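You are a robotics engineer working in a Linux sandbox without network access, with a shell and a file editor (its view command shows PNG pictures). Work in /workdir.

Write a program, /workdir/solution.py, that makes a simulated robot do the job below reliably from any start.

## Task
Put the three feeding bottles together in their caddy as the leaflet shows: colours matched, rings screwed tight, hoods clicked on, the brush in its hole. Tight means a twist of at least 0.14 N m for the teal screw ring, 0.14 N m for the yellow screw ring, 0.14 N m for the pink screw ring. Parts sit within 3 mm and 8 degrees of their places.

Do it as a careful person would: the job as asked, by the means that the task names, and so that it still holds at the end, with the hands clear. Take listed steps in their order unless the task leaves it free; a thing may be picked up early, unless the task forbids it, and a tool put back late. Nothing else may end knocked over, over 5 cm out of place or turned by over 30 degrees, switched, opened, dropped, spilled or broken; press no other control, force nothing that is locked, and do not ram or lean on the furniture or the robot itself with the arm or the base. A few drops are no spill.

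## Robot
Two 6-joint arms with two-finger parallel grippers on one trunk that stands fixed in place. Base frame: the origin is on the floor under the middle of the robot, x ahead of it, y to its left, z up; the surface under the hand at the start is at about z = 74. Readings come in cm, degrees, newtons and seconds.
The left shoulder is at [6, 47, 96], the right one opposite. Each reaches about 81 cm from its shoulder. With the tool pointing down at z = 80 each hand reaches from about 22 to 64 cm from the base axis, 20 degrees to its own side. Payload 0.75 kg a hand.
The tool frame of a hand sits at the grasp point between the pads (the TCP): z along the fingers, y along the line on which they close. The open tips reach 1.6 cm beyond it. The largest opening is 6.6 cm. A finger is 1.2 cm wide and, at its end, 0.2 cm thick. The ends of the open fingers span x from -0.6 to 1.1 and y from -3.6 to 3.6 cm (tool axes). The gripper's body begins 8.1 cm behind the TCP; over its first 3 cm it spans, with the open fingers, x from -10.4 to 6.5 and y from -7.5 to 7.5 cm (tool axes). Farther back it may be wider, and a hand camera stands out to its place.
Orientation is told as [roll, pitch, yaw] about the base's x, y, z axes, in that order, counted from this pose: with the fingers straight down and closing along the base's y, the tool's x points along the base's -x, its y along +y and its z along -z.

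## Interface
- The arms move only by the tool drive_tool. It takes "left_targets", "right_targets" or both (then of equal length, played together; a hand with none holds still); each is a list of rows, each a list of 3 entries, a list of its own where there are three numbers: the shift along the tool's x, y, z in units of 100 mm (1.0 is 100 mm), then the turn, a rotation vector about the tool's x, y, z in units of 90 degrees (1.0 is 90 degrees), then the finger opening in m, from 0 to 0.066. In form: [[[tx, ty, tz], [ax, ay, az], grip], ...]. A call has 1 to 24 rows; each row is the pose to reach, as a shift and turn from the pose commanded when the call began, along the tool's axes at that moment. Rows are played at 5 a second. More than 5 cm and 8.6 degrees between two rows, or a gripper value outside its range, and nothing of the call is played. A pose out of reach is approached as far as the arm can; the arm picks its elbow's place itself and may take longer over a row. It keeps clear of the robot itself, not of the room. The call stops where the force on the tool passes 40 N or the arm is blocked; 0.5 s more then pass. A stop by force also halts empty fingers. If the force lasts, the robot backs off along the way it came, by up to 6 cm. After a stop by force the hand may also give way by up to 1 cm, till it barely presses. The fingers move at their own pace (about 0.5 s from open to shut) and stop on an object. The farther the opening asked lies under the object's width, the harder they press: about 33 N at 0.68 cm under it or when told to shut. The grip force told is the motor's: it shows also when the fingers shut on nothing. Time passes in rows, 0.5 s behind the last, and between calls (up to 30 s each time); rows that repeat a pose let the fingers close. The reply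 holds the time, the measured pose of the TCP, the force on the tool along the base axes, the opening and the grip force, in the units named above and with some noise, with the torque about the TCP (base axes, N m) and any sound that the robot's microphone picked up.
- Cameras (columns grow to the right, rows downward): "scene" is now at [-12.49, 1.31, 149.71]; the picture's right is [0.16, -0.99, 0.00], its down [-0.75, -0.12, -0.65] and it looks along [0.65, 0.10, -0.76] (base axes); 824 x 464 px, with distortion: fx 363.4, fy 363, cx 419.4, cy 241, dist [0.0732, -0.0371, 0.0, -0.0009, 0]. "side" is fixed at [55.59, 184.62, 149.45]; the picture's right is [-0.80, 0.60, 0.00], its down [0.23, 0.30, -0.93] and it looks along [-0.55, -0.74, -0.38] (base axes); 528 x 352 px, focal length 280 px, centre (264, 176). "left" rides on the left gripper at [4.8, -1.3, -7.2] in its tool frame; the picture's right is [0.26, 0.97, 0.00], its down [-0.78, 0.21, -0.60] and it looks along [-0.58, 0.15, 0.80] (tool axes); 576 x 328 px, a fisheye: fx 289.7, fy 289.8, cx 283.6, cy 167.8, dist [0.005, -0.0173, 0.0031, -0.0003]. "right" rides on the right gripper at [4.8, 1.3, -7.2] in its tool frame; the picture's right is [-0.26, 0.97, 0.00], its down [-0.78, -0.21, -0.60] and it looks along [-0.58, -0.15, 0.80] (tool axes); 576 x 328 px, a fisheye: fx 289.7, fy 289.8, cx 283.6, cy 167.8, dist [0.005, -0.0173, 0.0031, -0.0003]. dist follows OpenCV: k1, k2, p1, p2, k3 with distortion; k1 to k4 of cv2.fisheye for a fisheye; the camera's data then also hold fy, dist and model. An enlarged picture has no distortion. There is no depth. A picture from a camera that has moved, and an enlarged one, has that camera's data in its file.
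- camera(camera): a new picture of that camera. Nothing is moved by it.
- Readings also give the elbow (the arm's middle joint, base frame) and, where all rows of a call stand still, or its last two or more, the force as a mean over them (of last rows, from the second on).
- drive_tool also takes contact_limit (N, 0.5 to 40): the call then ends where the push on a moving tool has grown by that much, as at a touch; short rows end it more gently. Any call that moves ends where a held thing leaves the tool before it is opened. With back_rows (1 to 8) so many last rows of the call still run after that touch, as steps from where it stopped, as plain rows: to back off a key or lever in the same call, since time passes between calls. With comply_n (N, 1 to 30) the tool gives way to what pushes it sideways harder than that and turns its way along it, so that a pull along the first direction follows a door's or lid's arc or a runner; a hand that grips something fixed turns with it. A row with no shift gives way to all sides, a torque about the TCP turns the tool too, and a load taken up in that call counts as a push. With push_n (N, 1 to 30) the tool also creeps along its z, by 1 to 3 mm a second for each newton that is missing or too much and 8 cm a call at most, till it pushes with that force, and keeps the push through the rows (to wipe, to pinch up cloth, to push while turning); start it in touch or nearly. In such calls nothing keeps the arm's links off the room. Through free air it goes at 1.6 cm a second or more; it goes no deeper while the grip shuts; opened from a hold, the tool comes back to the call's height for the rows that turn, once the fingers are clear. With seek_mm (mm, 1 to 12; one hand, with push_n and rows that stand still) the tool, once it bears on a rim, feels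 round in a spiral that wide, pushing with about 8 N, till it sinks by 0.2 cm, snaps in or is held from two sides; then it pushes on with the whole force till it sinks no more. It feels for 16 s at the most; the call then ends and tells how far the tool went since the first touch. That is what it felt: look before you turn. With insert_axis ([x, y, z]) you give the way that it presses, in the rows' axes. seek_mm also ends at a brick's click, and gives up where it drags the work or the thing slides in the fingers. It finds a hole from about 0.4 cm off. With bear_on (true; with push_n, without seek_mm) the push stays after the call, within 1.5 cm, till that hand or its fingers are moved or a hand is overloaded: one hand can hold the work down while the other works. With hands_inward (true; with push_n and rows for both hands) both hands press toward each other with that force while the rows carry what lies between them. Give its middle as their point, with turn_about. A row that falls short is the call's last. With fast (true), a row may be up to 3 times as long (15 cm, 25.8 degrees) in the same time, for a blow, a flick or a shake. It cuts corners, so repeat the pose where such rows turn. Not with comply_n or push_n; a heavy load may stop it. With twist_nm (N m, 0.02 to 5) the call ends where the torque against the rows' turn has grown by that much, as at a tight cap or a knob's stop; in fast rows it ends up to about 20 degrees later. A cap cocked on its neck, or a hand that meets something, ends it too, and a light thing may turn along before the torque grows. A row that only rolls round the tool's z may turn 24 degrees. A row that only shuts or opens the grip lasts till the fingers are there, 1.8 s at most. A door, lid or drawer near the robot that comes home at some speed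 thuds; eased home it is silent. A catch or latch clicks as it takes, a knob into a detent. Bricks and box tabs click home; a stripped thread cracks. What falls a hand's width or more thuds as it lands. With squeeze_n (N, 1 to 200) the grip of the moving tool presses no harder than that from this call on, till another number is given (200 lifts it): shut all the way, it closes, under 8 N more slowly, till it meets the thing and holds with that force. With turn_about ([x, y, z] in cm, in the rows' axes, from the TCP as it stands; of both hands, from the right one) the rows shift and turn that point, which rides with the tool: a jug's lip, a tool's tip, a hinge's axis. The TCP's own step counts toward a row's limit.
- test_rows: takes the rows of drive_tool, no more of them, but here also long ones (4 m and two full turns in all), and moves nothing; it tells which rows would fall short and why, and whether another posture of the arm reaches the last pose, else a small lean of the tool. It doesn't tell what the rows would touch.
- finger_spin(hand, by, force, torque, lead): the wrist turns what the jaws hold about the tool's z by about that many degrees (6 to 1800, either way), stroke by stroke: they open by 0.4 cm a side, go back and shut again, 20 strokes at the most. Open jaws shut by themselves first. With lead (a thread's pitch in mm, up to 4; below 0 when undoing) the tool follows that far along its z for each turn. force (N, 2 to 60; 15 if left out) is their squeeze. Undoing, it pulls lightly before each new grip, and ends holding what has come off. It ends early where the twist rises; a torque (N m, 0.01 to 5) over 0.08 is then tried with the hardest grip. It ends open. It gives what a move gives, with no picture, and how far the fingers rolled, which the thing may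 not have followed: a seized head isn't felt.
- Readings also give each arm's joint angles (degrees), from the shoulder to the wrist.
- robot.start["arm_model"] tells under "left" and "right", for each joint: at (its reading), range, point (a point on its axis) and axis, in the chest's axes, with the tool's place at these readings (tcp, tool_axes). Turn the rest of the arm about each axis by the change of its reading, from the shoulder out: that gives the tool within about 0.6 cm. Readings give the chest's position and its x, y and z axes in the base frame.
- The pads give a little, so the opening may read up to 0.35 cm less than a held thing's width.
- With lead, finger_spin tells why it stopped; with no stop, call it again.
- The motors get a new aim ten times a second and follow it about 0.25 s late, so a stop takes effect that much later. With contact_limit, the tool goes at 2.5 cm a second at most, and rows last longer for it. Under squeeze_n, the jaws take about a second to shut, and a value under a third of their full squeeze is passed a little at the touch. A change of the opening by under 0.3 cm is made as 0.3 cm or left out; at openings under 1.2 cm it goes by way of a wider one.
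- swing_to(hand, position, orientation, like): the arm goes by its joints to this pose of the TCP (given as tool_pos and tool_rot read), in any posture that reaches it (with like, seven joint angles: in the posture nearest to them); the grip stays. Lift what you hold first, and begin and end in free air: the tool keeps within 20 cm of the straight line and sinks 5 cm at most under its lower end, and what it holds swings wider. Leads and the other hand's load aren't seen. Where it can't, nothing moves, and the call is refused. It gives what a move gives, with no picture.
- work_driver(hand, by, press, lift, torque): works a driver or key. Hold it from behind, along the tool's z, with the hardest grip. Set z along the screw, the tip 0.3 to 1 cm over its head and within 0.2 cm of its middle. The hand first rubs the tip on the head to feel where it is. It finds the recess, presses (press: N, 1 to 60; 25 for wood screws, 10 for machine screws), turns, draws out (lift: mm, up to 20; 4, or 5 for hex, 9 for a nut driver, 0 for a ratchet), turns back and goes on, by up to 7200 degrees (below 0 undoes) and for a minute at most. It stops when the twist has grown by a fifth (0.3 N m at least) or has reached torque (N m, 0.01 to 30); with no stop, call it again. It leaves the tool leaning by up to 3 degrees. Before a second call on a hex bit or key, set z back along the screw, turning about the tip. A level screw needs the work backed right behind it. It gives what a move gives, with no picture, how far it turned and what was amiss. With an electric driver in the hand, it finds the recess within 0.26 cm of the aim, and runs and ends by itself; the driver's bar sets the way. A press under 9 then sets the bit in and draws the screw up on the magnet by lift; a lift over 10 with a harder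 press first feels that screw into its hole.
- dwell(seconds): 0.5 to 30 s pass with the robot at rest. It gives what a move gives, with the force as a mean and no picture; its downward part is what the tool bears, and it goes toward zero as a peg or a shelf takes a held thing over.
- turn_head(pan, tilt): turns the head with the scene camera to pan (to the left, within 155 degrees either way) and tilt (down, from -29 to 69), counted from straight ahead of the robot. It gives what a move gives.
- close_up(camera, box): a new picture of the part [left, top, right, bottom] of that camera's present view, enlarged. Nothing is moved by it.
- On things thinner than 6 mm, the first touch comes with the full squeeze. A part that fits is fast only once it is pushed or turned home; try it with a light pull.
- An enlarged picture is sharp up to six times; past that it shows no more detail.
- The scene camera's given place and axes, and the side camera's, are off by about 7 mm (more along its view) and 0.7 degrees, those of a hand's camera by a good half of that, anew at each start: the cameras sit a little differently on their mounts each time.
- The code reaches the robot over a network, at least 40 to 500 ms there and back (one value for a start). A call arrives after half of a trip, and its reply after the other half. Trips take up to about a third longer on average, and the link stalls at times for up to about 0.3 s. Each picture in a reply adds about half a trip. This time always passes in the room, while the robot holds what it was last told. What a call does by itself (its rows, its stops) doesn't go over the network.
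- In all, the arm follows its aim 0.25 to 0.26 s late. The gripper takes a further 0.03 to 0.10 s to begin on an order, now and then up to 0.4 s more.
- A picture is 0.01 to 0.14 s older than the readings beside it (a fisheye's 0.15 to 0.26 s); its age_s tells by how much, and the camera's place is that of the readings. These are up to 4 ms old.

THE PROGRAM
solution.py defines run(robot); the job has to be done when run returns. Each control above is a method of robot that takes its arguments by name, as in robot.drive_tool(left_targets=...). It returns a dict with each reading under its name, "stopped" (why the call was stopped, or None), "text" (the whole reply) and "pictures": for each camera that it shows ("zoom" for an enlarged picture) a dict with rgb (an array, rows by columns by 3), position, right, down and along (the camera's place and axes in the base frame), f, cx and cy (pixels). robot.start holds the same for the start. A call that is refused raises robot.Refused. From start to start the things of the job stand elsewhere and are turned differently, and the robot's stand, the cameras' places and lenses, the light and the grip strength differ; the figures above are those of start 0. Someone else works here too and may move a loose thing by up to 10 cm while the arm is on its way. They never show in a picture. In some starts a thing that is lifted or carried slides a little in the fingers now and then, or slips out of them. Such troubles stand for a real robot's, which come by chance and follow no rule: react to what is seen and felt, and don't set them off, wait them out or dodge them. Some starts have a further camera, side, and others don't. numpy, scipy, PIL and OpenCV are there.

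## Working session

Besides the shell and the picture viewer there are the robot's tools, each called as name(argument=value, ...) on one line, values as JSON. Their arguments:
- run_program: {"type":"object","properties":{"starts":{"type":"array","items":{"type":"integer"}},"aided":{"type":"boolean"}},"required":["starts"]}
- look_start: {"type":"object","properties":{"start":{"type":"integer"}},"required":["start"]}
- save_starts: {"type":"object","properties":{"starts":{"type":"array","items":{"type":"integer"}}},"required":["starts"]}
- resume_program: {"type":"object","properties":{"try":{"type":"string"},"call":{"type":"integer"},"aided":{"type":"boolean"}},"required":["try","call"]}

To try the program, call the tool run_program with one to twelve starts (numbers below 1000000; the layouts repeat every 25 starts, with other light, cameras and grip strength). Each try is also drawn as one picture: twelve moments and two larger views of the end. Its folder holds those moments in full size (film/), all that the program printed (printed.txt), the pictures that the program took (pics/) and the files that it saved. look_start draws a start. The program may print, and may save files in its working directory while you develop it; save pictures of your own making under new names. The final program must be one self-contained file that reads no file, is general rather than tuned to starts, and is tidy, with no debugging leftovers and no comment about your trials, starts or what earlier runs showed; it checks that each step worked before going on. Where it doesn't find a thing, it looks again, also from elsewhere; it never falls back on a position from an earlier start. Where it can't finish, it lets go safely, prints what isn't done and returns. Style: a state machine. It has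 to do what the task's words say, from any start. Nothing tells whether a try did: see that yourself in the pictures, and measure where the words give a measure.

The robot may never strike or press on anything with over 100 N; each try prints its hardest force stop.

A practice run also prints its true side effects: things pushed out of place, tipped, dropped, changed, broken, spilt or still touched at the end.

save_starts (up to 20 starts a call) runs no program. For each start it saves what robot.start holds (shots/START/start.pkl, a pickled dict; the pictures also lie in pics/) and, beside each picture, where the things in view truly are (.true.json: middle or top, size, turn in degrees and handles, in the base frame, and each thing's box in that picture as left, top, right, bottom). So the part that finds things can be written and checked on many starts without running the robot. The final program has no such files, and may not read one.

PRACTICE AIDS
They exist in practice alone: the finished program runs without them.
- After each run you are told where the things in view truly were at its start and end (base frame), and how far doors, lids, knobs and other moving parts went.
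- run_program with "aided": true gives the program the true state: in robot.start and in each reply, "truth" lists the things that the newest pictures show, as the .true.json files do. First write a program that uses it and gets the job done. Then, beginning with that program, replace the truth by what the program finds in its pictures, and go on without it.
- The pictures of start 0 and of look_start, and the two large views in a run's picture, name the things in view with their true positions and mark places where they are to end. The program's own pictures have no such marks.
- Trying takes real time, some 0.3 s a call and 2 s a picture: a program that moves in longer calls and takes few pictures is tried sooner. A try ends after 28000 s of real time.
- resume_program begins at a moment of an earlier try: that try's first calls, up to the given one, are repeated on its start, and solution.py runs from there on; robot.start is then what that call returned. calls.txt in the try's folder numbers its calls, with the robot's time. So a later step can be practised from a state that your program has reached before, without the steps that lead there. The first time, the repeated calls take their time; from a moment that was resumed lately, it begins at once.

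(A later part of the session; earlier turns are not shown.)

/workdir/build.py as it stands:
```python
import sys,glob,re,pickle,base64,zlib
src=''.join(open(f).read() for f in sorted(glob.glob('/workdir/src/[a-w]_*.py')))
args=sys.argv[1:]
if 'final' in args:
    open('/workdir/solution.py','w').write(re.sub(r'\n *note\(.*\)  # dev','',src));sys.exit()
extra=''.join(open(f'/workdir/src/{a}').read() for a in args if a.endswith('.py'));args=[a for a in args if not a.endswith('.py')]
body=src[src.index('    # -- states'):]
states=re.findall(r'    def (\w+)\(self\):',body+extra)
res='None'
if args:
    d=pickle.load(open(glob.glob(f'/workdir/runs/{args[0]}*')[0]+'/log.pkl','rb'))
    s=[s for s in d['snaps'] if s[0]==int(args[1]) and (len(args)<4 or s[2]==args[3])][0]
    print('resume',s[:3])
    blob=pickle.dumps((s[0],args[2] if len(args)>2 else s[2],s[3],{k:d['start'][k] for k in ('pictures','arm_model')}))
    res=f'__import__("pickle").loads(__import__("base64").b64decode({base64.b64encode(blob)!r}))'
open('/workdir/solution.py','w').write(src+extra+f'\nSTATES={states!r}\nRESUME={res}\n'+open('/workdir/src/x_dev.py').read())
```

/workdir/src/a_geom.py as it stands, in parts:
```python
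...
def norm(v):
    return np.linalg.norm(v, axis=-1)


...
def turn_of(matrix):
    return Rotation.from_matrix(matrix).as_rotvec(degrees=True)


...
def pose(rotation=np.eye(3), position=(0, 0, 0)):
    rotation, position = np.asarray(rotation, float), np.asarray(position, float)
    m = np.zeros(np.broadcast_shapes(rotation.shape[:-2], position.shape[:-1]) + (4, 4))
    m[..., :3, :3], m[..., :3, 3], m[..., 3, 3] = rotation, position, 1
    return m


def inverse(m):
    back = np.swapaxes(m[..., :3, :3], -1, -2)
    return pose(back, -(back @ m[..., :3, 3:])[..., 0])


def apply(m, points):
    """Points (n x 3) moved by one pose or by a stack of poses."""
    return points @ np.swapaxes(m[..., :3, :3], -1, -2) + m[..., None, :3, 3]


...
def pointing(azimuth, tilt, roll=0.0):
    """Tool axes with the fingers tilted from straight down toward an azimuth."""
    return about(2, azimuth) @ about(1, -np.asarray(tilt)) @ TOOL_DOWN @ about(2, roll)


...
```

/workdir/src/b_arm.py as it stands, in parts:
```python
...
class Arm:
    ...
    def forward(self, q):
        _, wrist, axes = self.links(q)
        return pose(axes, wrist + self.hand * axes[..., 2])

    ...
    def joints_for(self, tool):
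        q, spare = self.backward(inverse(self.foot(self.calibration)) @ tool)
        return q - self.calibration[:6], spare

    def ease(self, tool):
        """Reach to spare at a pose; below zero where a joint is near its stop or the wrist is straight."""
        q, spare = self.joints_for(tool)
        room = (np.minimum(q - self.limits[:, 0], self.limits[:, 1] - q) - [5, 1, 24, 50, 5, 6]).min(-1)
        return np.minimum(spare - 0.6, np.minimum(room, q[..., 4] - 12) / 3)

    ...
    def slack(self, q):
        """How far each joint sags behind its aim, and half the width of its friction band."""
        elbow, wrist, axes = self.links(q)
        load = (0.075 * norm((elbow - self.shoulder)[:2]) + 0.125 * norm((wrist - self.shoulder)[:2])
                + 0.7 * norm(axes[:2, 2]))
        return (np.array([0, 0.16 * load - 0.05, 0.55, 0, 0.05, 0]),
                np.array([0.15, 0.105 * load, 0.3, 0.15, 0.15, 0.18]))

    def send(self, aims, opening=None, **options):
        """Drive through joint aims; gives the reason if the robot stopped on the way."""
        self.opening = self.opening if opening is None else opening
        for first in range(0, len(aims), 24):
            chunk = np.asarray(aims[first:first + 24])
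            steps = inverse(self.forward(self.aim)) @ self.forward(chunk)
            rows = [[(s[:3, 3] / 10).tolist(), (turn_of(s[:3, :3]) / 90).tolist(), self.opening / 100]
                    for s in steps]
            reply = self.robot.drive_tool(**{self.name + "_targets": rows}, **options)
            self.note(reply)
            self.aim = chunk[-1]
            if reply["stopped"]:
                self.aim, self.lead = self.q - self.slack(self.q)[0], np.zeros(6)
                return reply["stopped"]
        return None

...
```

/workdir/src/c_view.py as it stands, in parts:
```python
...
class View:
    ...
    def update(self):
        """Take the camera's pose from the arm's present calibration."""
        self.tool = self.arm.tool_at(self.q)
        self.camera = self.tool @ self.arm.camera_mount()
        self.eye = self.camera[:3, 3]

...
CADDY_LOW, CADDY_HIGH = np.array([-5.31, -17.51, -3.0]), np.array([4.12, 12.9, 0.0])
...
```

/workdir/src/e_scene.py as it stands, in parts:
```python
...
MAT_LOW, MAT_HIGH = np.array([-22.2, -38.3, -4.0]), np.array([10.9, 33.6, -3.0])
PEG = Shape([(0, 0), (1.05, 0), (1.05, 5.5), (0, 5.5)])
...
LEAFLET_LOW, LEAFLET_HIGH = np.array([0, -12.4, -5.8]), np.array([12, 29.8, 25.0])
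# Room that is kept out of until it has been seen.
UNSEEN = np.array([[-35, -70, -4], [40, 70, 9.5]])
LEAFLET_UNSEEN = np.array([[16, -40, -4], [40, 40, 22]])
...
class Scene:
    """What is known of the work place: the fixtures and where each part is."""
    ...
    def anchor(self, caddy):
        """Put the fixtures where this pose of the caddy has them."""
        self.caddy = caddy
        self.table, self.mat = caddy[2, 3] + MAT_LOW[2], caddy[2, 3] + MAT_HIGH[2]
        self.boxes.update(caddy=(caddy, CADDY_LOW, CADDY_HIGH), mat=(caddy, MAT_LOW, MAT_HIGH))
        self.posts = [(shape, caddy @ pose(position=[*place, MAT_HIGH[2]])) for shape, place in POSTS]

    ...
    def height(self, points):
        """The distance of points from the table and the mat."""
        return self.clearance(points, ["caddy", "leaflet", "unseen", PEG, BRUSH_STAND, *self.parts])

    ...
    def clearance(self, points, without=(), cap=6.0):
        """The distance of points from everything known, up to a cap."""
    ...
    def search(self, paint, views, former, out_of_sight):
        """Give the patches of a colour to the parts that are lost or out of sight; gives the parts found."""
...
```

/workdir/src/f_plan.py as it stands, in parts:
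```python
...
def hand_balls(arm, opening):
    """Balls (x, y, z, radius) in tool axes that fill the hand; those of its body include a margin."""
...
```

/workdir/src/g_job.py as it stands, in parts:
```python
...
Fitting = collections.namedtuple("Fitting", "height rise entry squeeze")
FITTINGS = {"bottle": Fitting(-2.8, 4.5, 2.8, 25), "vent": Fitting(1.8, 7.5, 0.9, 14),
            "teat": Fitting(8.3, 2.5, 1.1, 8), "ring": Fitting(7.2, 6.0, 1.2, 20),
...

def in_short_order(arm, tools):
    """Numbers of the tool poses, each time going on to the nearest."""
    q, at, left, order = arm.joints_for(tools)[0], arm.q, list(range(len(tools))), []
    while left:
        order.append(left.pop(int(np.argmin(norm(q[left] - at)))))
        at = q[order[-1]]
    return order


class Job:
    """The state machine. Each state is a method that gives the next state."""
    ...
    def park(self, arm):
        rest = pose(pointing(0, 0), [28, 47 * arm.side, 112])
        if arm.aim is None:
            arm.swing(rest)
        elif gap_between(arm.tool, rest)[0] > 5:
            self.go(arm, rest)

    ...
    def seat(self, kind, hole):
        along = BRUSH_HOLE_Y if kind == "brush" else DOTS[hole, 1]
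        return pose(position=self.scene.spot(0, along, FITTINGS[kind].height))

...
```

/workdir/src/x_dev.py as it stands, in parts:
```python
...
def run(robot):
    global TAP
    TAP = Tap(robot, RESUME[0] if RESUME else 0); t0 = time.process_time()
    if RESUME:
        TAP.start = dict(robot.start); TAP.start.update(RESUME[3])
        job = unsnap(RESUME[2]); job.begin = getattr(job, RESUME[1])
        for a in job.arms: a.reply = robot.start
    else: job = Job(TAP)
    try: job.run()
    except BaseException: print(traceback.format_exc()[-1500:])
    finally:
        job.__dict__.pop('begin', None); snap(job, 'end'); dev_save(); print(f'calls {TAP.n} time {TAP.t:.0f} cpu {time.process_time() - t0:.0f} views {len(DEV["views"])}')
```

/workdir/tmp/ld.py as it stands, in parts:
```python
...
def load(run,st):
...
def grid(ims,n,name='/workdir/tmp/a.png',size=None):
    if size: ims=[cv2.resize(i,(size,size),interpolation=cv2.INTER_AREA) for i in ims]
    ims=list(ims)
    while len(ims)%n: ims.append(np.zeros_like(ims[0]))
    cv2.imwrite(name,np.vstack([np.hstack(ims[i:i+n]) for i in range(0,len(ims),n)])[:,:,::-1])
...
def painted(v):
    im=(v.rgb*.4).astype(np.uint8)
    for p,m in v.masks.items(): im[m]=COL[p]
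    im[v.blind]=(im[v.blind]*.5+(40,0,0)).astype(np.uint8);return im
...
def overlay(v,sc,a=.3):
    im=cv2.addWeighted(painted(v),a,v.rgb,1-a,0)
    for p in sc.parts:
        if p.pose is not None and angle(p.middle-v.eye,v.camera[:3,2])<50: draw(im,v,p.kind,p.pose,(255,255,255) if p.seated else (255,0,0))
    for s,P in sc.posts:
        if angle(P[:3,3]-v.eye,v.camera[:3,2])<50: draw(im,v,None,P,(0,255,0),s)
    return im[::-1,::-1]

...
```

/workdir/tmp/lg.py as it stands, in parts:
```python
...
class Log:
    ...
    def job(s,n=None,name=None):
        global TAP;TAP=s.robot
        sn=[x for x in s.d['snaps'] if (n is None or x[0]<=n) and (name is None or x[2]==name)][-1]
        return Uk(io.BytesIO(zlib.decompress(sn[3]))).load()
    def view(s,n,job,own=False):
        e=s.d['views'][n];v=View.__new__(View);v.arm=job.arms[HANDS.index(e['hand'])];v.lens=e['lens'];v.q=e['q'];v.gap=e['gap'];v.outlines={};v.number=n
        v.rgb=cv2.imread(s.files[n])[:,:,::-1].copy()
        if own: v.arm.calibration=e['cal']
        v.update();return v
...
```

View /workdir/tmp/a.png

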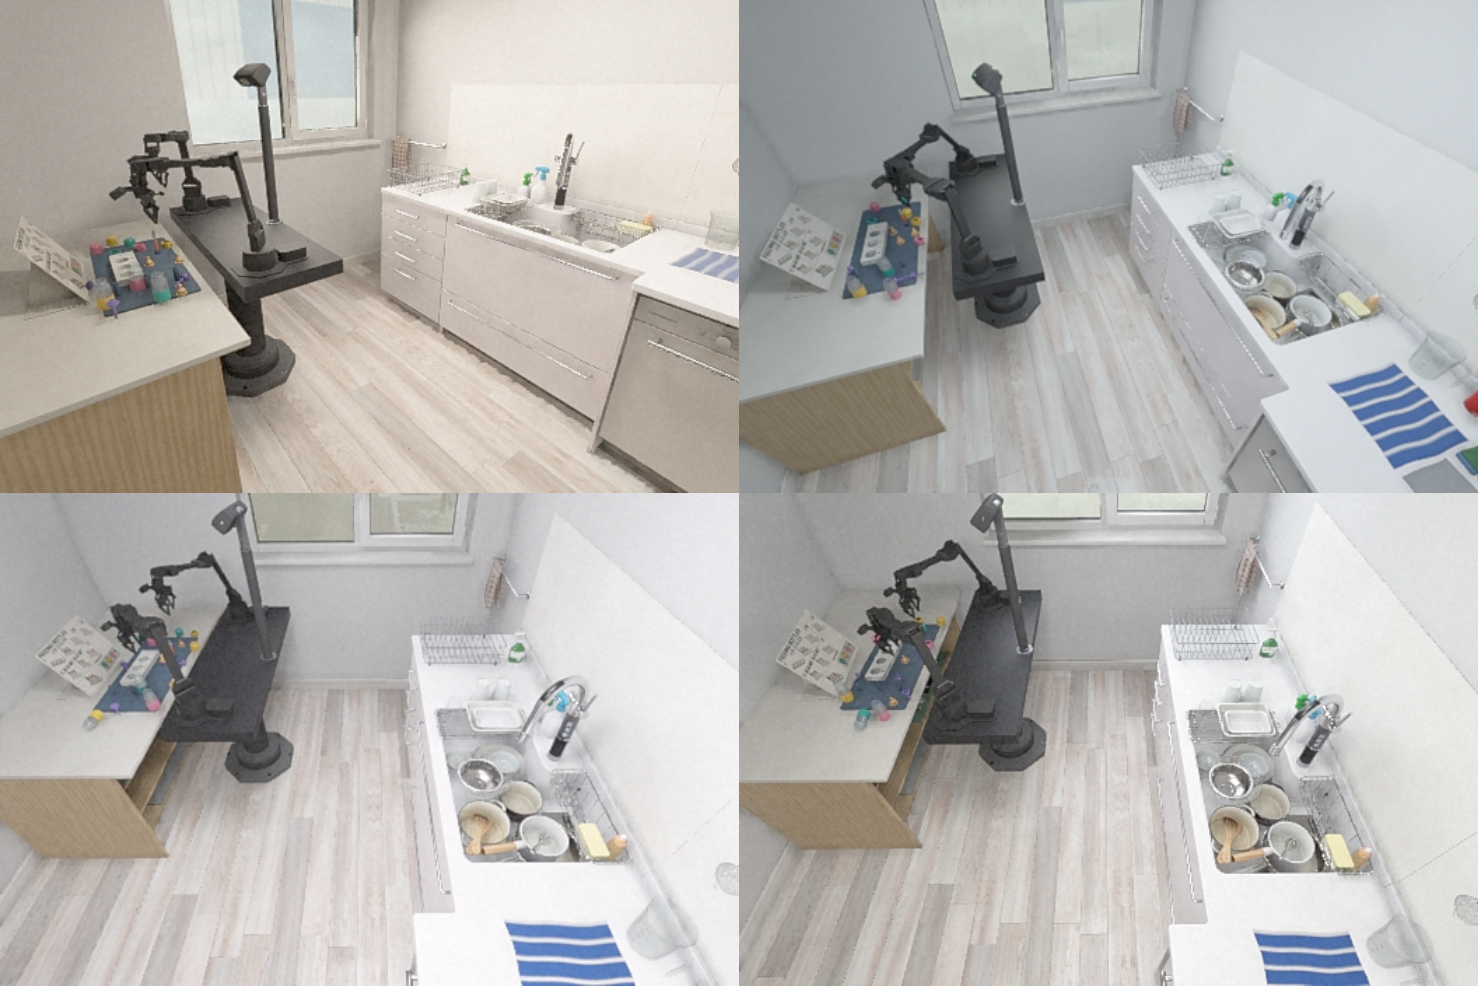

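```bash
cd /workdir && cat > src/x_body.py <<'EOF'

def _probe(self):
    rng = np.random.default_rng(1)
    for arm in self.arms: self.park(arm)
    out = []
    arm = self.arms[0]
    plate = (pose(), np.array([-20, -62, 77.]), np.array([17, 62, 83.]))
    sc = Scene(pose(position=[300, 0, 10])); sc.boxes = {'plate': plate}
    while len(out) < 260:
        tool = pose(pointing(rng.uniform(-120, 120), rng.uniform(0, 75), rng.choice([0, 0, 180]) + rng.uniform(-20, 20)), [rng.uniform(18, 40), rng.uniform(-10, 60), rng.uniform(75, 86)])
        if arm.ease(tool) < 0: continue
        b = hand_balls(arm, 6.6); room = (sc.clearance(apply(tool, b[:, :3]), cap=20) - b[:, 3]).min()
        if not -3 < room < 7: continue
        q = arm.joints_for(tool)[0]; up = q + [0, -35, 0, 0, 0, 0]
        path = np.vstack([np.linspace(arm.aim, up, 9)[1:], np.linspace(up, q, 5)[1:]])
        steps = inverse(arm.forward(arm.aim)) @ arm.forward(path)
        rows = [[(s[:3, 3] / 10).tolist(), (turn_of(s[:3, :3]) / 90).tolist(), .066] for s in steps]
        try: t = self.robot.test_rows(left_targets=rows)['text']
        except Exception as e: t = 'REF ' + str(e)
        out.append((q, tool, t))
    pickle.dump(out, open('probe.pkl', 'wb'))
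    print(out[0][2][:500]); print(out[1][2][:500])
Job.begin = _probe
EOF
python3 build.py x_body.py
```

```text
(no output)
```

run_program(starts=[0])

```text
start 0: the program ran to its end; ended at 33 s after 262 calls; force stops 0; side effects: none; picture: runs/010_start0/film.png
truly, at the start (base frame, cm): teal feeding bottle middle [40.5, 35.3, 80.4], turned 12.0 degrees; vent tube middle [32.1, 26.1, 76.3], turned -54.0 degrees; bottle teat middle [27.5, 2.9, 77.0], turned 100.0 degrees; yellow feeding bottle middle [57.8, 29.1, 80.4], turned -167.0 degrees; vent tube middle [56.0, 38.3, 77.7], turned -57.0 degrees; bottle teat middle [33.8, 34.8, 77.0], turned -97.0 degrees; pink feeding bottle middle [46.3, 20.1, 80.4], turned 60.0 degrees; vent tube middle [59.6, 8.9, 75.7], turned 51.0 degrees; bottle teat middle [39.0, -1.7, 77.0], turned 107.0 degrees; teat brush middle [33.5, -13.0, 80.9], turned -90.0 degrees; teal screw ring middle [49.7, -21.0, 76.3], turned 115.0 degrees; teal teat hood middle [42.5, -31.8, 77.1], turned -55.0 degrees; yellow screw ring middle [28.1, -20.2, 76.3], turned 105.0 degrees; yellow teat hood middle [49.4, -41.9, 76.1], turned 116.0 degrees; pink screw ring middle [39.6, -23.1, 76.3], turned -112.0 degrees; pink teat hood middle [56.7, -32.9, 77.1], turned 59.0 degrees
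truly, at the end (base frame, cm): teal feeding bottle middle [40.5, 35.3, 80.4], turned 12.0 degrees; vent tube middle [32.1, 26.1, 76.3], turned -54.0 degrees; bottle teat middle [27.5, 2.9, 77.0], turned 100.0 degrees; yellow feeding bottle middle [57.8, 29.1, 80.4], turned -167.0 degrees; vent tube middle [56.0, 38.3, 77.7], turned -57.0 degrees; bottle teat middle [33.8, 34.8, 77.0], turned -97.0 degrees; pink feeding bottle middle [46.3, 20.1, 80.4], turned 60.0 degrees; vent tube middle [59.6, 8.9, 75.7], turned 51.0 degrees; bottle teat middle [39.0, -1.7, 77.0], turned 107.0 degrees; teat brush middle [33.5, -13.0, 80.9], turned -90.0 degrees; teal screw ring middle [49.7, -21.0, 76.3], turned 115.0 degrees; teal teat hood middle [42.5, -31.8, 77.1], turned -55.0 degrees; yellow screw ring middle [28.1, -20.2, 76.3], turned 105.0 degrees; yellow teat hood middle [49.4, -41.9, 76.1], turned 116.0 degrees; pink screw ring middle [39.6, -23.1, 76.3], turned -112.0 degrees; pink teat hood middle [56.7, -32.9, 77.1], turned 59.0 degrees
every row is in reach
left hand would fall short: row 8, 9, 10, 11, 12 (row 8: the arm is stretched; short by 6.4 cm and 251.0 degrees; another posture of the arm reaches the last pose)
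calls 262 time 4 cpu 1 views 0
```

```bash
cd /workdir/tmp && export OMP_NUM_THREADS=1 OPENBLAS_NUM_THREADS=1 && cat > t17.py <<'EOF'
from lg import *
import collections
L=Log(10,0);a=L.job(0).arms[0] if L.d['snaps'][0][0]==0 else L.job().arms[0]
P=pickle.load(open(L.dir+'/probe.pkl','rb'))
print(collections.Counter(re.sub(r'[\d.]+(, [\d.]+)*','N',t)[:110] for q,T,t in P))
ok=[(q,T) for q,T,t in P if 'every' in t];bad=[(q,T) for q,T,t in P if "body" in t and re.search(r'row (9|1\d):',t)]
print(len(ok),len(bad))
b=hand_balls(a,6.6)
def rooms(T,x,z,b=b):
    p=apply(T,b[:,:3]);d=np.stack([p[...,0]-x,p[...,2]-z],-1)
    return (norm(np.maximum(d,0))+np.minimum(d.max(-1),0)-b[:,3]).min(-1)
A=np.array([T for q,T in ok]);B=np.array([T for q,T in bad])
res=[]
for x in np.arange(12,24,.5):
  for z in np.arange(78,92,.5):
    ra,rb=rooms(A,x,z),rooms(B,x,z);res.append(((ra<=rb.max()).sum(),x,z,rb.max(),ra.min()))
for r in sorted(res)[:12]: print(np.round(r,1))
_,x,z,_,_=sorted(res)[0];print(np.sort(rooms(A,x,z))[:25],np.sort(rooms(B,x,z))[-25:])
T=a.forward(np.array([ 68.27,30.13,105.41,-30.41,75.09,-52.3 ]));print(rooms(T,x,z))
EOF
python3 t17.py
```

```text
Counter({'every row is in reach': 196, "left hand would fall short: row N (row N: the arm would meet the robot's body; short by N cm and N degrees; no": 43, 'left hand would fall short: row N (row N: joint N at its end (N is at the shoulder); short by N cm and N degre': 18, 'left hand would fall short: row N (row N: the arm is stretched; short by N cm and N degrees; another posture o': 3})
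196 43
[14.  13.  80.   5.1  2.3]
[14.  15.5 81.5  2.4 -0.6]
[14.  16.  82.   1.7 -1.3]
[14.  16.5 82.5  1.1 -1.9]
[14.  17.  83.   0.4 -2.4]
[15.  12.  79.5  6.2  3.4]
[15.  13.5 80.5  4.4  1.6]
[15.  14.  81.   3.8  0.9]
[15.  14.5 79.5  4.5  1.5]
[15.  15.  80.   3.8  0.8]
[15.  15.  80.5  3.4  0.4]
[15.  15.  81.5  2.8 -0.2]
[2.31 3.03 3.05 3.79 3.88 4.36 4.41 4.52 4.71 4.73 4.79 4.81 4.89 4.97 5.07 5.07 5.14 5.18 5.29 5.38 5.42 5.43 5.64 5.68 5.71] [2.88 2.96 3.03 3.24 3.3  3.34 3.47 3.52 3.56 3.71 3.77 3.82 3.96 3.98 4.05 4.32 4.42 4.54 4.67 4.84 4.86 5.02 5.03 5.05 5.06]
3.576986113945534
```

```bash
cd /workdir/tmp && export OMP_NUM_THREADS=1 OPENBLAS_NUM_THREADS=1 && cat >> t17.py <<'EOF'
def each(T,x,z):
    p=apply(T,b[:,:3]);d=np.stack([p[...,0]-x,p[...,2]-z],-1)
    return (norm(np.maximum(d,0))+np.minimum(d.max(-1),0)-b[:,3])
for nm,S in (('ok',A),('bad',B)):
    e=each(S,17,83);o=np.argsort(e.min(1));o=o[:14] if nm=='ok' else o[-14:]
    for k in o: print(nm,e[k].min().round(1),b[e[k].argmin()],apply(S[k],b[:,:3])[e[k].argmin()].round(0))
EOF
python3 t17.py | tail -28
```

```text
ok -2.4 [-2.3  6.3 -9.2  2. ] [17. 65. 82.]
ok -1.0 [ 5.1 -1.3 -7.5  2.3] [18. 26. 84.]
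ok -0.2 [ -9.7   0.  -11.4   3.4] [20. -8. 77.]
ok -0.1 [ 5.1 -1.3 -7.5  2.3] [14. 19. 85.]
ok -0.1 [-2.3  6.3 -9.2  2. ] [19. 18. 84.]
ok -0.0 [ 5.1 -1.3 -7.5  2.3] [14. 22. 85.]
ok -0.0 [ 5.1 -1.3 -7.5  2.3] [18. 12. 85.]
ok 0.0 [ 5.1 -1.3 -7.5  2.3] [17.  5. 85.]
ok 0.1 [ 1.3 -6.3 -9.2  2. ] [19. 33. 83.]
ok 0.2 [ 5.1 -1.3 -7.5  2.3] [19.  6. 84.]
ok 0.2 [ -9.7   0.  -11.4   3.4] [18. 12. 86.]
ok 0.2 [ -9.7   0.  -11.4   3.4] [21. 29. 84.]
ok 0.3 [ 5.1 -1.3 -7.5  2.3] [19. -8. 84.]
ok 0.4 [ 0.6 -4.9 -6.3  1.8] [19. 18. 83.]
bad -0.5 [-1.6 -4.9 -6.3  1.8] [18. 19. 84.]
bad -0.5 [-0.9  -4.03 -0.6   0.57] [17. 35. 82.]
bad -0.3 [ 1.38  4.73 -3.6   1.03] [18. -6. 81.]
bad -0.1 [ 1.3  6.3 -9.2  2. ] [19.  4. 83.]
bad -0.0 [ 5.1 -1.3 -7.5  2.3] [18. 57. 85.]
bad -0.0 [-0.41 -3.46  1.47  0.15] [16.  4. 83.]
bad -0.0 [ 1.38 -4.73 -3.6   1.03] [18. 16. 83.]
bad 0.0 [-2.3 -6.3 -9.2  2. ] [19. -8. 84.]
bad 0.0 [ 1.3  6.3 -9.2  2. ] [18.  5. 84.]
bad 0.1 [ 0.05  4.03 -0.6   0.57] [18. 41. 83.]
bad 0.3 [-1.64 -4.73 -3.6   1.03] [18. 18. 84.]
bad 0.4 [ 0.89 -3.77  0.35  0.38] [18. 41. 83.]
bad 0.4 [ 0.6  4.9 -6.3  1.8] [19. 39. 84.]
bad 0.4 [0.74 3.46 1.47 0.15] [15. 37. 84.]
```

```bash
cd /workdir && python3 - <<'EOF'
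p='src/e_scene.py';s=open(p).read()
s=s.replace('''# Room that is kept out of until it has been seen.
''','''# The plate that carries the arms, with the margin that the robot keeps from it (in the base frame).
ROBOT_PLATE = np.array([[-25, -64, 70], [17.8, 64, 83.8]])
# Room that is kept out of until it has been seen.
''')
s=s.replace('''self.boxes.update(caddy=(caddy, CADDY_LOW, CADDY_HIGH), mat=(caddy, MAT_LOW, MAT_HIGH))''','''self.boxes.update(caddy=(caddy, CADDY_LOW, CADDY_HIGH), mat=(caddy, MAT_LOW, MAT_HIGH),
                          robot=(pose(), *ROBOT_PLATE))''')
s=s.replace('["caddy", "leaflet", "unseen", PEG','["caddy", "leaflet", "unseen", "robot", PEG')
open(p,'w').write(s)
p='src/b_arm.py';s=open(p).read()
s=s.replace('''            if reply["stopped"]:
                self.aim, self.lead = self.q - self.slack(self.q)[0], np.zeros(6)
                return reply["stopped"]
''','''            stopped = reply["stopped"] or ("out of reach" in reply["text"] and "out of reach")
            if stopped:
                self.aim, self.lead = self.q - self.slack(self.q)[0], np.zeros(6)
                return stopped
''')
open(p,'w').write(s)
p='src/g_job.py';s=open(p).read()
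a=s.index('FITTINGS = {');b=s.index('\n\n\ndef in_short')
s=s[:a]+'''FITTINGS = {"bottle": Fitting(-2.3, 4.0, 2.3, 25), "vent": Fitting(2.3, 7.5, 0.9, 14),
            "teat": Fitting(8.8, 2.5, 1.1, 8), "ring": Fitting(7.9, 6.0, 1.0, 20),
            "hood": Fitting(8.9, 5.0, 0.8, 12), "brush": Fitting(-2.3, 4.0, 2.3, 20)}'''+s[b:]
open(p,'w').write(s)
p='src/x_dev.py';s=open(p).read()
s=s.replace('''        for a in job.arms: a.reply = robot.start
''','''        for a in job.arms: a.reply = robot.start
        job.scene.anchor(job.scene.caddy)
        for p in job.scene.parts:
            if p.seated and 'KEEP' not in globals(): p.pose = job.seat(p.kind, p.hole)
        job.views = []
''')
open(p,'w').write(s)
EOF
python3 build.py 009_start0 293 choose choose
```

```text
resume (293, 540.4, 'choose')
```

resume_program(try="009_start0", call=293, aided=true)

```text
start 0: the program ran to its end; ended at 855 s after 190 calls; force stops 0; side effects: none; picture: runs/011_start0/film.png
truly, at the start (base frame, cm): teal feeding bottle middle [40.5, 35.3, 80.4], turned 12.0 degrees; vent tube middle [32.1, 26.1, 76.3], turned -54.0 degrees; bottle teat middle [27.5, 2.9, 77.0], turned 100.0 degrees; yellow feeding bottle middle [57.8, 29.1, 80.4], turned -167.0 degrees; vent tube middle [56.0, 38.3, 77.7], turned -57.0 degrees; bottle teat middle [33.8, 34.8, 77.0], turned -97.0 degrees; pink feeding bottle middle [46.3, 20.1, 80.4], turned 60.0 degrees; vent tube middle [59.6, 8.9, 75.7], turned 51.0 degrees; bottle teat middle [39.0, -1.7, 77.0], turned 107.0 degrees; teat brush middle [33.5, -13.0, 80.9], turned -90.0 degrees; teal screw ring middle [49.7, -21.0, 76.3], turned 115.0 degrees; teal teat hood middle [42.5, -31.8, 77.1], turned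 -55.0 degrees; yellow screw ring middle [28.1, -20.2, 76.3], turned 105.0 degrees; yellow teat hood middle [49.4, -41.9, 76.1], turned 116.0 degrees; pink screw ring middle [39.6, -23.1, 76.3], turned -112.0 degrees; pink teat hood middle [56.7, -32.9, 77.1], turned 59.0 degrees
truly, at the end (base frame, cm): teal feeding bottle middle [48.7, 10.3, 81.1], turned 146.0 degrees; vent tube middle [48.6, 1.7, 84.0], turned 55.0 degrees; bottle teat middle [48.7, 10.2, 88.8], turned -98.0 degrees; yellow feeding bottle middle [48.6, 1.7, 81.1], turned 154.0 degrees; vent tube middle [48.7, -6.7, 84.0], turned 13.0 degrees; bottle teat middle [48.7, -6.6, 88.8], turned -38.0 degrees; pink feeding bottle middle [48.7, -6.7, 81.1], turned 41.0 degrees; vent tube middle [48.7, 10.2, 84.0], turned -7.0 degrees; bottle teat middle [48.5, 2.7, 89.3], turned 114.0 degrees; teat brush middle [33.5, -13.0, 80.9], turned -90.0 degrees; teal screw ring middle [48.7, 10.3, 87.3], turned 72.0 degrees; teal teat hood middle [42.5, -31.8, 77.1], turned -56.0 degrees; yellow screw ring middle [28.1, -20.2, 76.3], turned 105.0 degrees; yellow teat hood middle [49.4, -41.9, 76.1], turned 116.0 degrees; pink screw ring middle [39.6, -23.1, 76.3], turned -113.0 degrees; pink teat hood middle [56.7, -32.9, 77.1], turned 59.0 degrees
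calls 483 time 854 cpu 14 views 36
```

```bash
cd /workdir && grep -v STATE runs/011_start0/notes.txt | cut -c1-200
```

```text
[293 0s] move purple vent left 45 180 2.1 hole 1 [48.25  2.01 80.37]
[296 554s] follow purple vent [34.52 28.44 75.35] [-0.75 -0.62  0.24] moved [ 0.18 -0.22 -0.01] share 0.83 cover 0.96 sight 1.00
[299 558s] follow purple vent [34.52 28.43 75.4 ] [-0.75 -0.62  0.25] moved [-0.   -0.01  0.08] share 0.87 cover 0.96 sight 1.00
[302 561s] follow purple vent [34.53 28.43 75.39] [-0.75 -0.61  0.24] moved [ 0.    0.01 -0.03] share 0.85 cover 0.98 sight 1.00
[306 567s] gripped 1.96 of 2.1 miss 0.10 [ 0.03  0.06 -0.1 ]
[309 570s] in hand [-5.31 -0.    6.08] [ 0.73  0.01 -0.69] moved [-0.15 -0.   -0.06] 1.5 share 0.96 cover 0.87 gap 1.96
[313 581s] in hand [-5.36 -0.03  5.99] [ 0.74  0.01 -0.68] moved [-0.05 -0.03 -0.09] 0.9 share 0.96 cover 0.91 gap 1.96
[318 588s] lowered, miss 0.05 [ 0.02 -0.13  0.02] [0.7, -0.6, 4.2]
[322 594s] follow purple vent [48.33  1.9  80.35] [-0.  0.  1.] moved [ 0.03  0.04 -0.05] share 0.93 cover 0.97 sight 0.97
[322 594s] rests [ 0.07 -0.11 -0.02] 0.04787472483025662
[322 594s] move purple vent left 35 0 2.1 hole 2 [48.3  -6.49 80.37]
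[326 605s] follow purple vent [55.63 38.53 74.11] [-0.   -0.02  1.  ] moved [ 0.08 -0.2  -0.02] share 0.88 cover 0.97 sight 1.00
[329 610s] follow purple vent [55.63 38.54 74.16] [-0.01 -0.01  1.  ] moved [-0.04  0.05  0.05] share 0.76 cover 0.95 sight 1.00
[332 613s] follow purple vent [55.63 38.53 74.2 ] [-0.01  0.    1.  ] moved [-0.01  0.01  0.05] share 0.77 cover 0.97 sight 1.00
[337 620s] gripped 2.0 of 2.1 miss 0.10 [-0.06 -0.1   0.13]
[340 622s] in hand [ 4.45 -0.16  7.21] [-0.56  0.03 -0.83] moved [-0.19 -0.16  0.02] 1.5 share 0.76 cover 0.94 gap 2.0
[344 631s] in hand [ 4.48 -0.17  7.25] [-0.57  0.03 -0.82] moved [ 0.03 -0.01  0.04] 0.7 share 0.91 cover 0.97 gap 2.0
[352 641s] lowered, miss 0.05 [ 0.08 -0.07  0.05] [2.0, -3.3, 7.3]
[356 646s] follow purple vent [48.44 -6.65 80.42] [-0.02  0.01  1.  ] moved [-0.01 -0.03 -0.01] share 0.88 cover 0.95 sight 0.95
[356 646s] rests [ 0.14 -0.16  0.04] 1.050941144157167
[356 646s] move tan teat right 25 0 2.96 hole 1 [48.25  2.01 86.87]
[362 661s] follow tan teat [38.72 -1.52 75.13] [-0.   -0.01  1.  ] moved [ 0.03 -0.04  0.1 ] share 0.85 cover 0.95 sight 1.00
[365 667s] follow tan teat [38.72 -1.56 75.13] [-0.  0.  1.] moved [-0.   -0.02 -0.  ] share 0.89 cover 0.98 sight 1.00
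[368 670s] follow tan teat [38.72 -1.56 75.12] [-0.  0.  1.] moved [-0.   -0.   -0.01] share 0.89 cover 0.98 sight 1.00
[371 676s] gripped 2.52 of 2.96 miss 0.10 [-0.09  0.02 -0.05]
[374 678s] in hand [ 0.82 -0.09  2.07] [-0.43  0.02 -0.9 ] moved [ 0.03 -0.09 -0.  ] 1.2 share 0.42 cover 0.85 gap 2.41
[377 683s] in hand [ 0.8  -0.18  2.06] [-0.41  0.05 -0.91] moved [-0.03 -0.09 -0.01] 2.2 share 0.42 cover 0.85 gap 2.41
[381 688s] lowered, miss 0.04 [0.19 0.41 0.99] [1.2, 2.0, 10.7]
[385 694s] follow tan teat [48.22  2.47 87.74] [-0.07  0.07  0.99] moved [-0.37  0.18 -0.14] share 0.33 cover 0.86 sight 1.00
[385 694s] rests [-0.03  0.45  0.87] 5.911491466679479
[385 694s] move tan teat left 25 0 2.96 hole 0 [48.2  10.51 86.87]
[391 711s] follow tan teat [27.12  2.96 75.02] [-0. -0.  1.] moved [-0.05 -0.13  0.07] share 0.86 cover 0.96 sight 1.00
[394 717s] follow tan teat [27.11  2.98 75.04] [ 0. -0.  1.] moved [0.01 0.02 0.03] share 0.78 cover 0.92 sight 0.99
[397 720s] follow tan teat [27.1   2.99 75.05] [ 0.01 -0.    1.  ] moved [-0.01  0.    0.01] share 0.73 cover 0.90 sight 0.99
[401 726s] gripped 2.52 of 2.96 miss 0.09 [-0.03 -0.2   0.36]
[404 728s] in hand [0.8  0.11 2.37] [-0.47 -0.01 -0.88] moved [-0.13  0.11 -0.08] 3.6 share 0.43 cover 0.86 gap 2.41
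[408 739s] in hand [0.83 0.17 2.36] [-0.49 -0.02 -0.87] moved [ 0.04  0.06 -0.02] 1.9 share 0.31 cover 0.89 gap 2.41
[413 745s] lowered, miss 0.03 [ 0.28 -0.14  0.71] [0.0, -0.7, 9.8]
[417 751s] follow tan teat [48.15 10.39 87.03] [-0.02  0.    1.  ] moved [-0.37  0.03 -0.55] share 0.73 cover 0.98 sight 1.00
[417 751s] rests [-0.05 -0.12  0.16] 1.0179874424628401
[417 751s] move tan teat left 35 0 2.96 hole 2 [48.3  -6.49 86.87]
[421 760s] follow tan teat [33.22 34.95 74.77] [-0.02  0.    1.  ] moved [-0.16 -0.    0.08] share 0.96 cover 0.98 sight 1.00
[424 766s] follow tan teat [33.32 34.95 74.99] [-0.    0.01  1.  ] moved [0.13 0.02 0.21] share 0.85 cover 0.98 sight 1.00
[427 768s] follow tan teat [33.34 34.96 75.01] [-0.    0.02  1.  ] moved [0.03 0.02 0.02] share 0.83 cover 0.98 sight 1.00
[432 775s] gripped 2.48 of 2.96 miss 0.09 [0.07 0.08 0.02]
[435 778s] in hand [0.84 0.16 2.23] [-0.57 -0.02 -0.82] moved [-0.17  0.16  0.17] 1.1 share 0.48 cover 0.87 gap 2.37
[439 788s] in hand [0.83 0.28 2.2 ] [-0.55 -0.05 -0.84] moved [-0.02  0.13 -0.03] 2.1 share 0.34 cover 0.90 gap 2.37
[445 795s] lowered, miss 0.03 [ 0.4  -0.24  0.96] [3.5, -3.3, 11.0]
[449 800s] follow tan teat [48.31 -6.34 87.2 ] [-0.05  0.03  1.  ] moved [-0.49  0.46 -0.65] share 0.58 cover 0.96 sight 1.00
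[449 800s] rests [0.01 0.14 0.33] 3.3044625982813756
[449 800s] move teal ring right 45 0 5.16 hole 0 [48.2  10.51 85.97]
[455 815s] follow teal ring [ 49.53 -20.82  75.23] [-0.01  0.    1.  ] moved [ 0.06 -0.09  0.01] share 0.97 cover 0.97 sight 1.00
[458 820s] follow teal ring [ 49.53 -20.8   75.2 ] [-0.01 -0.01  1.  ] moved [ 0.    0.   -0.03] share 0.89 cover 0.96 sight 0.90
[461 823s] follow teal ring [ 49.54 -20.8   75.2 ] [-0.01 -0.01  1.  ] moved [-0. -0.  0.] share 0.77 cover 0.94 sight 0.83
[467 830s] gripped 5.03 of 5.16 miss 0.03 [-0.09 -0.02 -0.12]
[470 833s] in hand [1.27 0.08 1.63] [-0.73 -0.01 -0.69] moved [0.12 0.08 0.01] 1.2 share 0.51 cover 0.89 gap 5.03
[474 842s] in hand [1.23 0.15 1.68] [-0.72 -0.03 -0.7 ] moved [-0.05  0.07  0.05] 1.4 share 0.50 cover 0.95 gap 5.03
[479 849s] lowered, miss 0.03 [ 0.06  0.11 -0.02] [1.8, 1.6, 5.4]
[483 854s] follow teal ring [48.37 10.57 85.98] [-0.    0.01  1.  ] moved [ 0.09 -0.05  0.02] share 0.48 cover 0.35 sight 0.76
[483 854s] rests [ 0.06  0.12 -0.01] 0.5064537036151441
```

```bash
cd /workdir/tmp && export OMP_NUM_THREADS=1 OPENBLAS_NUM_THREADS=1 && cat > sh.py <<'EOF'
from lg import *
# usage: sh.py run start cols size n... (suffix o: overlay of next snapshot)
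L=Log(sys.argv[1],sys.argv[2]);ims=[]
for a in sys.argv[5:]:
    n=int(a.rstrip('om'));S=[x for x in L.d['snaps'] if x[0]>=n][0];j=L.job(S[0],S[2]);v=L.view(n,j)
    if a[-1]=='o':
        if j.held is not None: j.part.pose=v.tool@j.held
        im=overlay(v,j.scene,.15)
    elif a[-1]=='m': im=painted(v)[::-1,::-1]
    else: im=v.rgb[::-1,::-1]
    im=np.ascontiguousarray(im);cv2.putText(im,a,(5,30),0,1,(0,0,255),2);ims.append(im)
grid(ims,int(sys.argv[3]),size=int(sys.argv[4]))
EOF
python3 sh.py 11 0 4 380 368 374o 377o 385 404o 417 449 461o 470o 474o 483 483o
```

```text
(no output)
```

View /workdir/tmp/a.png

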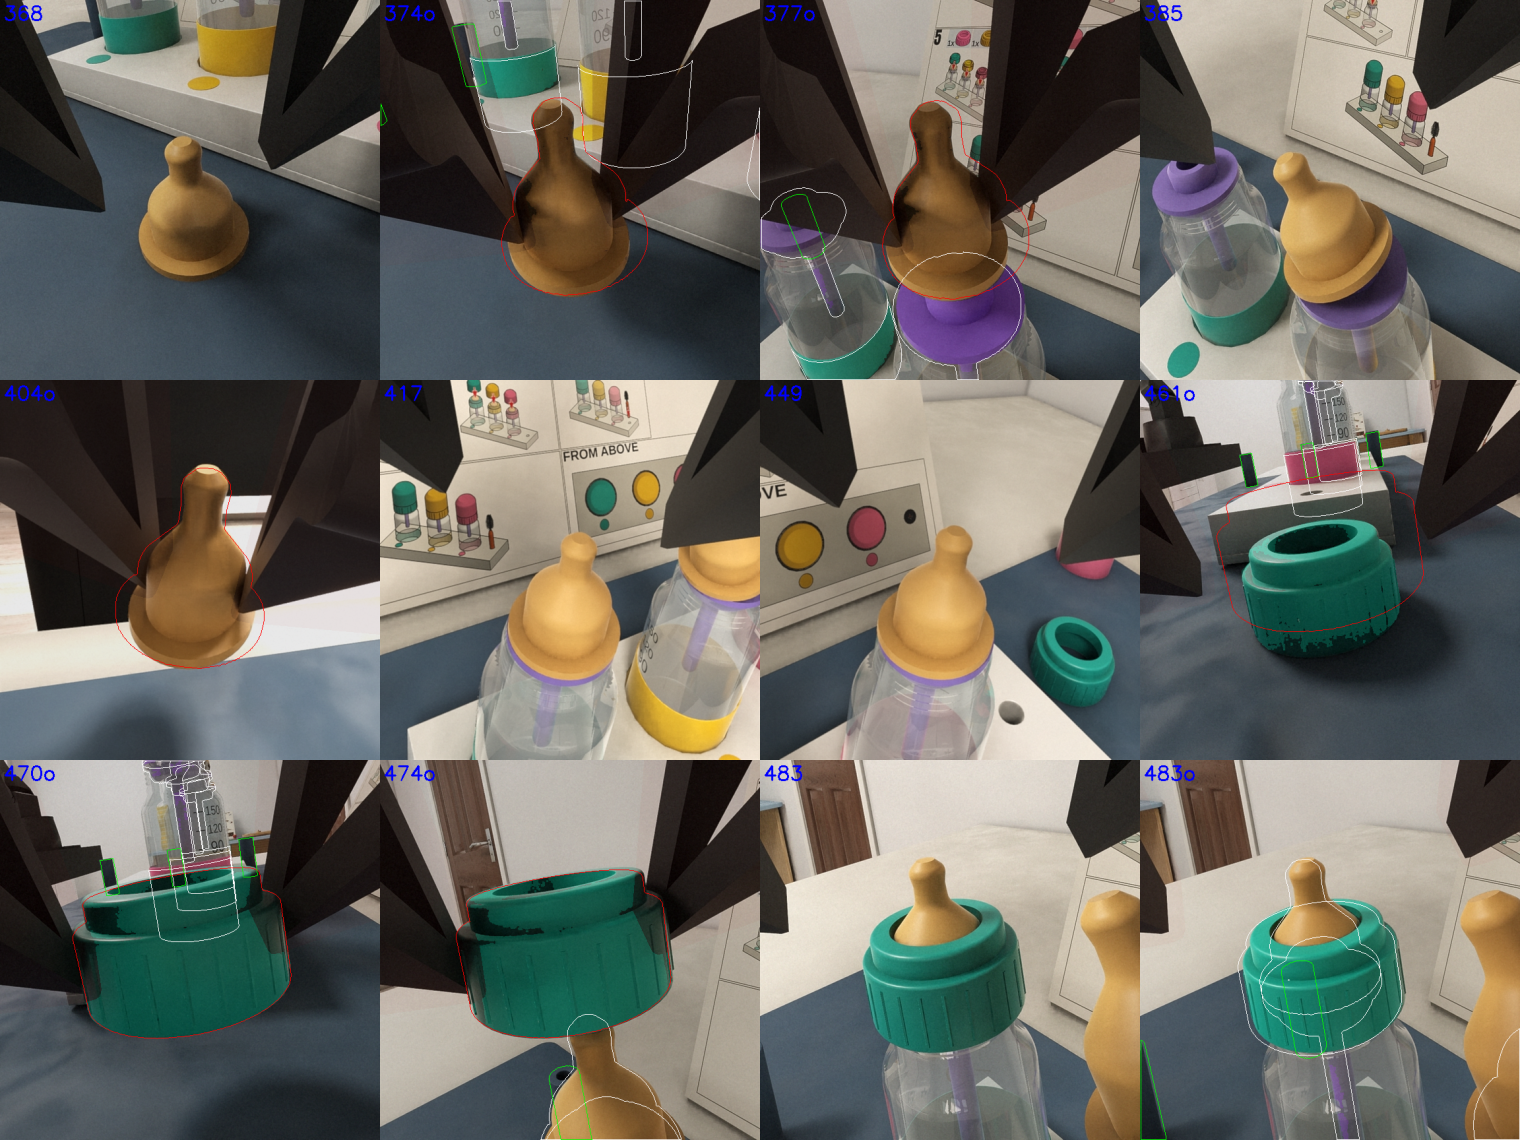

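```bash
cd /workdir && python3 - <<'EOF'
import pickle
d=pickle.load(open('runs/011_start0/log.pkl','rb'))
for c in d['log'][-8:]:
    print(c[0],c[1],[k for k in c[3] if not k.startswith(('left','right'))], len(c[3].get('truth',{}).get('things',[])) if isinstance(c[3].get('truth'),dict) else len(c[3].get('truth',[])))
t=d['log'][-1][3]['truth'];print(t if len(str(t))<1800 else str(t)[:1800])
print([(s[0],s[2]) for s in d['snaps'][-6:]])
EOF
head -3 runs/011_start0/calls.txt; tail -2 runs/011_start0/calls.txt
```

```text
476 drive_tool ['stopped', 'text', 'time', 'chest position', 'chest axes', 'head pan, tilt', 'truth'] 16
477 drive_tool ['stopped', 'text', 'time', 'chest position', 'chest axes', 'head pan, tilt', 'truth'] 16
478 drive_tool ['stopped', 'text', 'time', 'chest position', 'chest axes', 'head pan, tilt', 'truth'] 16
479 dwell ['stopped', 'text', 'time', 'chest position', 'chest axes', 'head pan, tilt', 'truth'] 16
480 drive_tool ['stopped', 'text', 'time', 'chest position', 'chest axes', 'head pan, tilt', 'truth'] 16
481 drive_tool ['stopped', 'text', 'time', 'chest position', 'chest axes', 'head pan, tilt', 'truth'] 16
482 dwell ['stopped', 'text', 'time', 'chest position', 'chest axes', 'head pan, tilt', 'truth'] 16
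483 close_up ['stopped', 'text', '2.30 times; it has an f, cx and cy of its own', 'truth'] 16
[{'name': 'teal feeding bottle', 'centre': [48.7, 10.3, 81.1], 'size': [5.4, 5.4, 10.8], 'yaw': 146.0, 'tilt': 0, 'foot_top_z': [75.7, 86.5]}, {'name': 'vent tube', 'centre': [48.6, 1.7, 84.0], 'size': [4.0, 4.0, 7.5], 'yaw': 55.0, 'tilt': 0, 'foot_top_z': [80.3, 87.8]}, {'name': 'bottle teat', 'centre': [48.7, 10.2, 88.8], 'size': [4.0, 4.0, 4.0], 'yaw': -98.0, 'tilt': 0, 'foot_top_z': [86.8, 90.8]}, {'name': 'yellow feeding bottle', 'centre': [48.6, 1.7, 81.1], 'size': [5.4, 5.4, 10.8], 'yaw': 154.0, 'tilt': 0, 'foot_top_z': [75.7, 86.5]}, {'name': 'vent tube', 'centre': [48.7, -6.7, 84.0], 'size': [4.0, 4.0, 7.5], 'yaw': 13.0, 'tilt': 0, 'foot_top_z': [80.3, 87.8]}, {'name': 'bottle teat', 'centre': [48.7, -6.6, 88.8], 'size': [4.0, 4.0, 4.0], 'yaw': -38.0, 'tilt': 0, 'foot_top_z': [86.8, 90.8]}, {'name': 'pink feeding bottle', 'centre': [48.7, -6.7, 81.1], 'size': [5.4, 5.4, 10.8], 'yaw': 41.0, 'tilt': 0, 'foot_top_z': [75.7, 86.5]}, {'name': 'vent tube', 'centre': [48.7, 10.2, 84.0], 'size': [4.0, 4.0, 7.5], 'yaw': -7.0, 'tilt': 0, 'foot_top_z': [80.3, 87.8]}, {'name': 'bottle teat', 'centre': [48.5, 2.7, 89.3], 'size': [4.0, 4.0, 4.0], 'yaw': 114.0, 'tilt': 20, 'foot_top_z': [86.6, 92.0]}, {'name': 'teat brush', 'centre': [33.5, -13.0, 80.9], 'size': [2.0, 2.0, 11.8], 'yaw': -90.0, 'tilt': 0, 'foot_top_z': [75.0, 86.8]}, {'name': 'teal screw ring', 'centre': [48.7, 10.3, 87.3], 'size': [5.2, 5.2, 2.7], 'yaw': 72.0, 'tilt': 0, 'foot_top_z': [85.9, 88.6]}, {'name': 'teal teat hood', 'centre': [42.5, -31.8, 77.1], 'size': [5.1, 5.1, 4.2], 'yaw': -56.0, 'tilt': 0, 'foot_top_z': [75.0, 79.2]}, {'name': 'yellow screw ring', 'centre': [28.1, -20.2, 76.3], 'size': [5.2, 5.2, 2.7],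 'yaw': 105.0, 'tilt': 0, 'foot_top_z': [75.0, 77.7]}, {'name': 'yellow teat hood', 'centre':
[(449, 'inspect'), (458, 'take'), (470, 'carry'), (474, 'lower'), (479, 'release'), (483, 'end')]
1 1.6 s swing_to
2 3.6 s swing_to
3 7.8 s drive_tool
482 854.5 s dwell
483 854.6 s close_up
```

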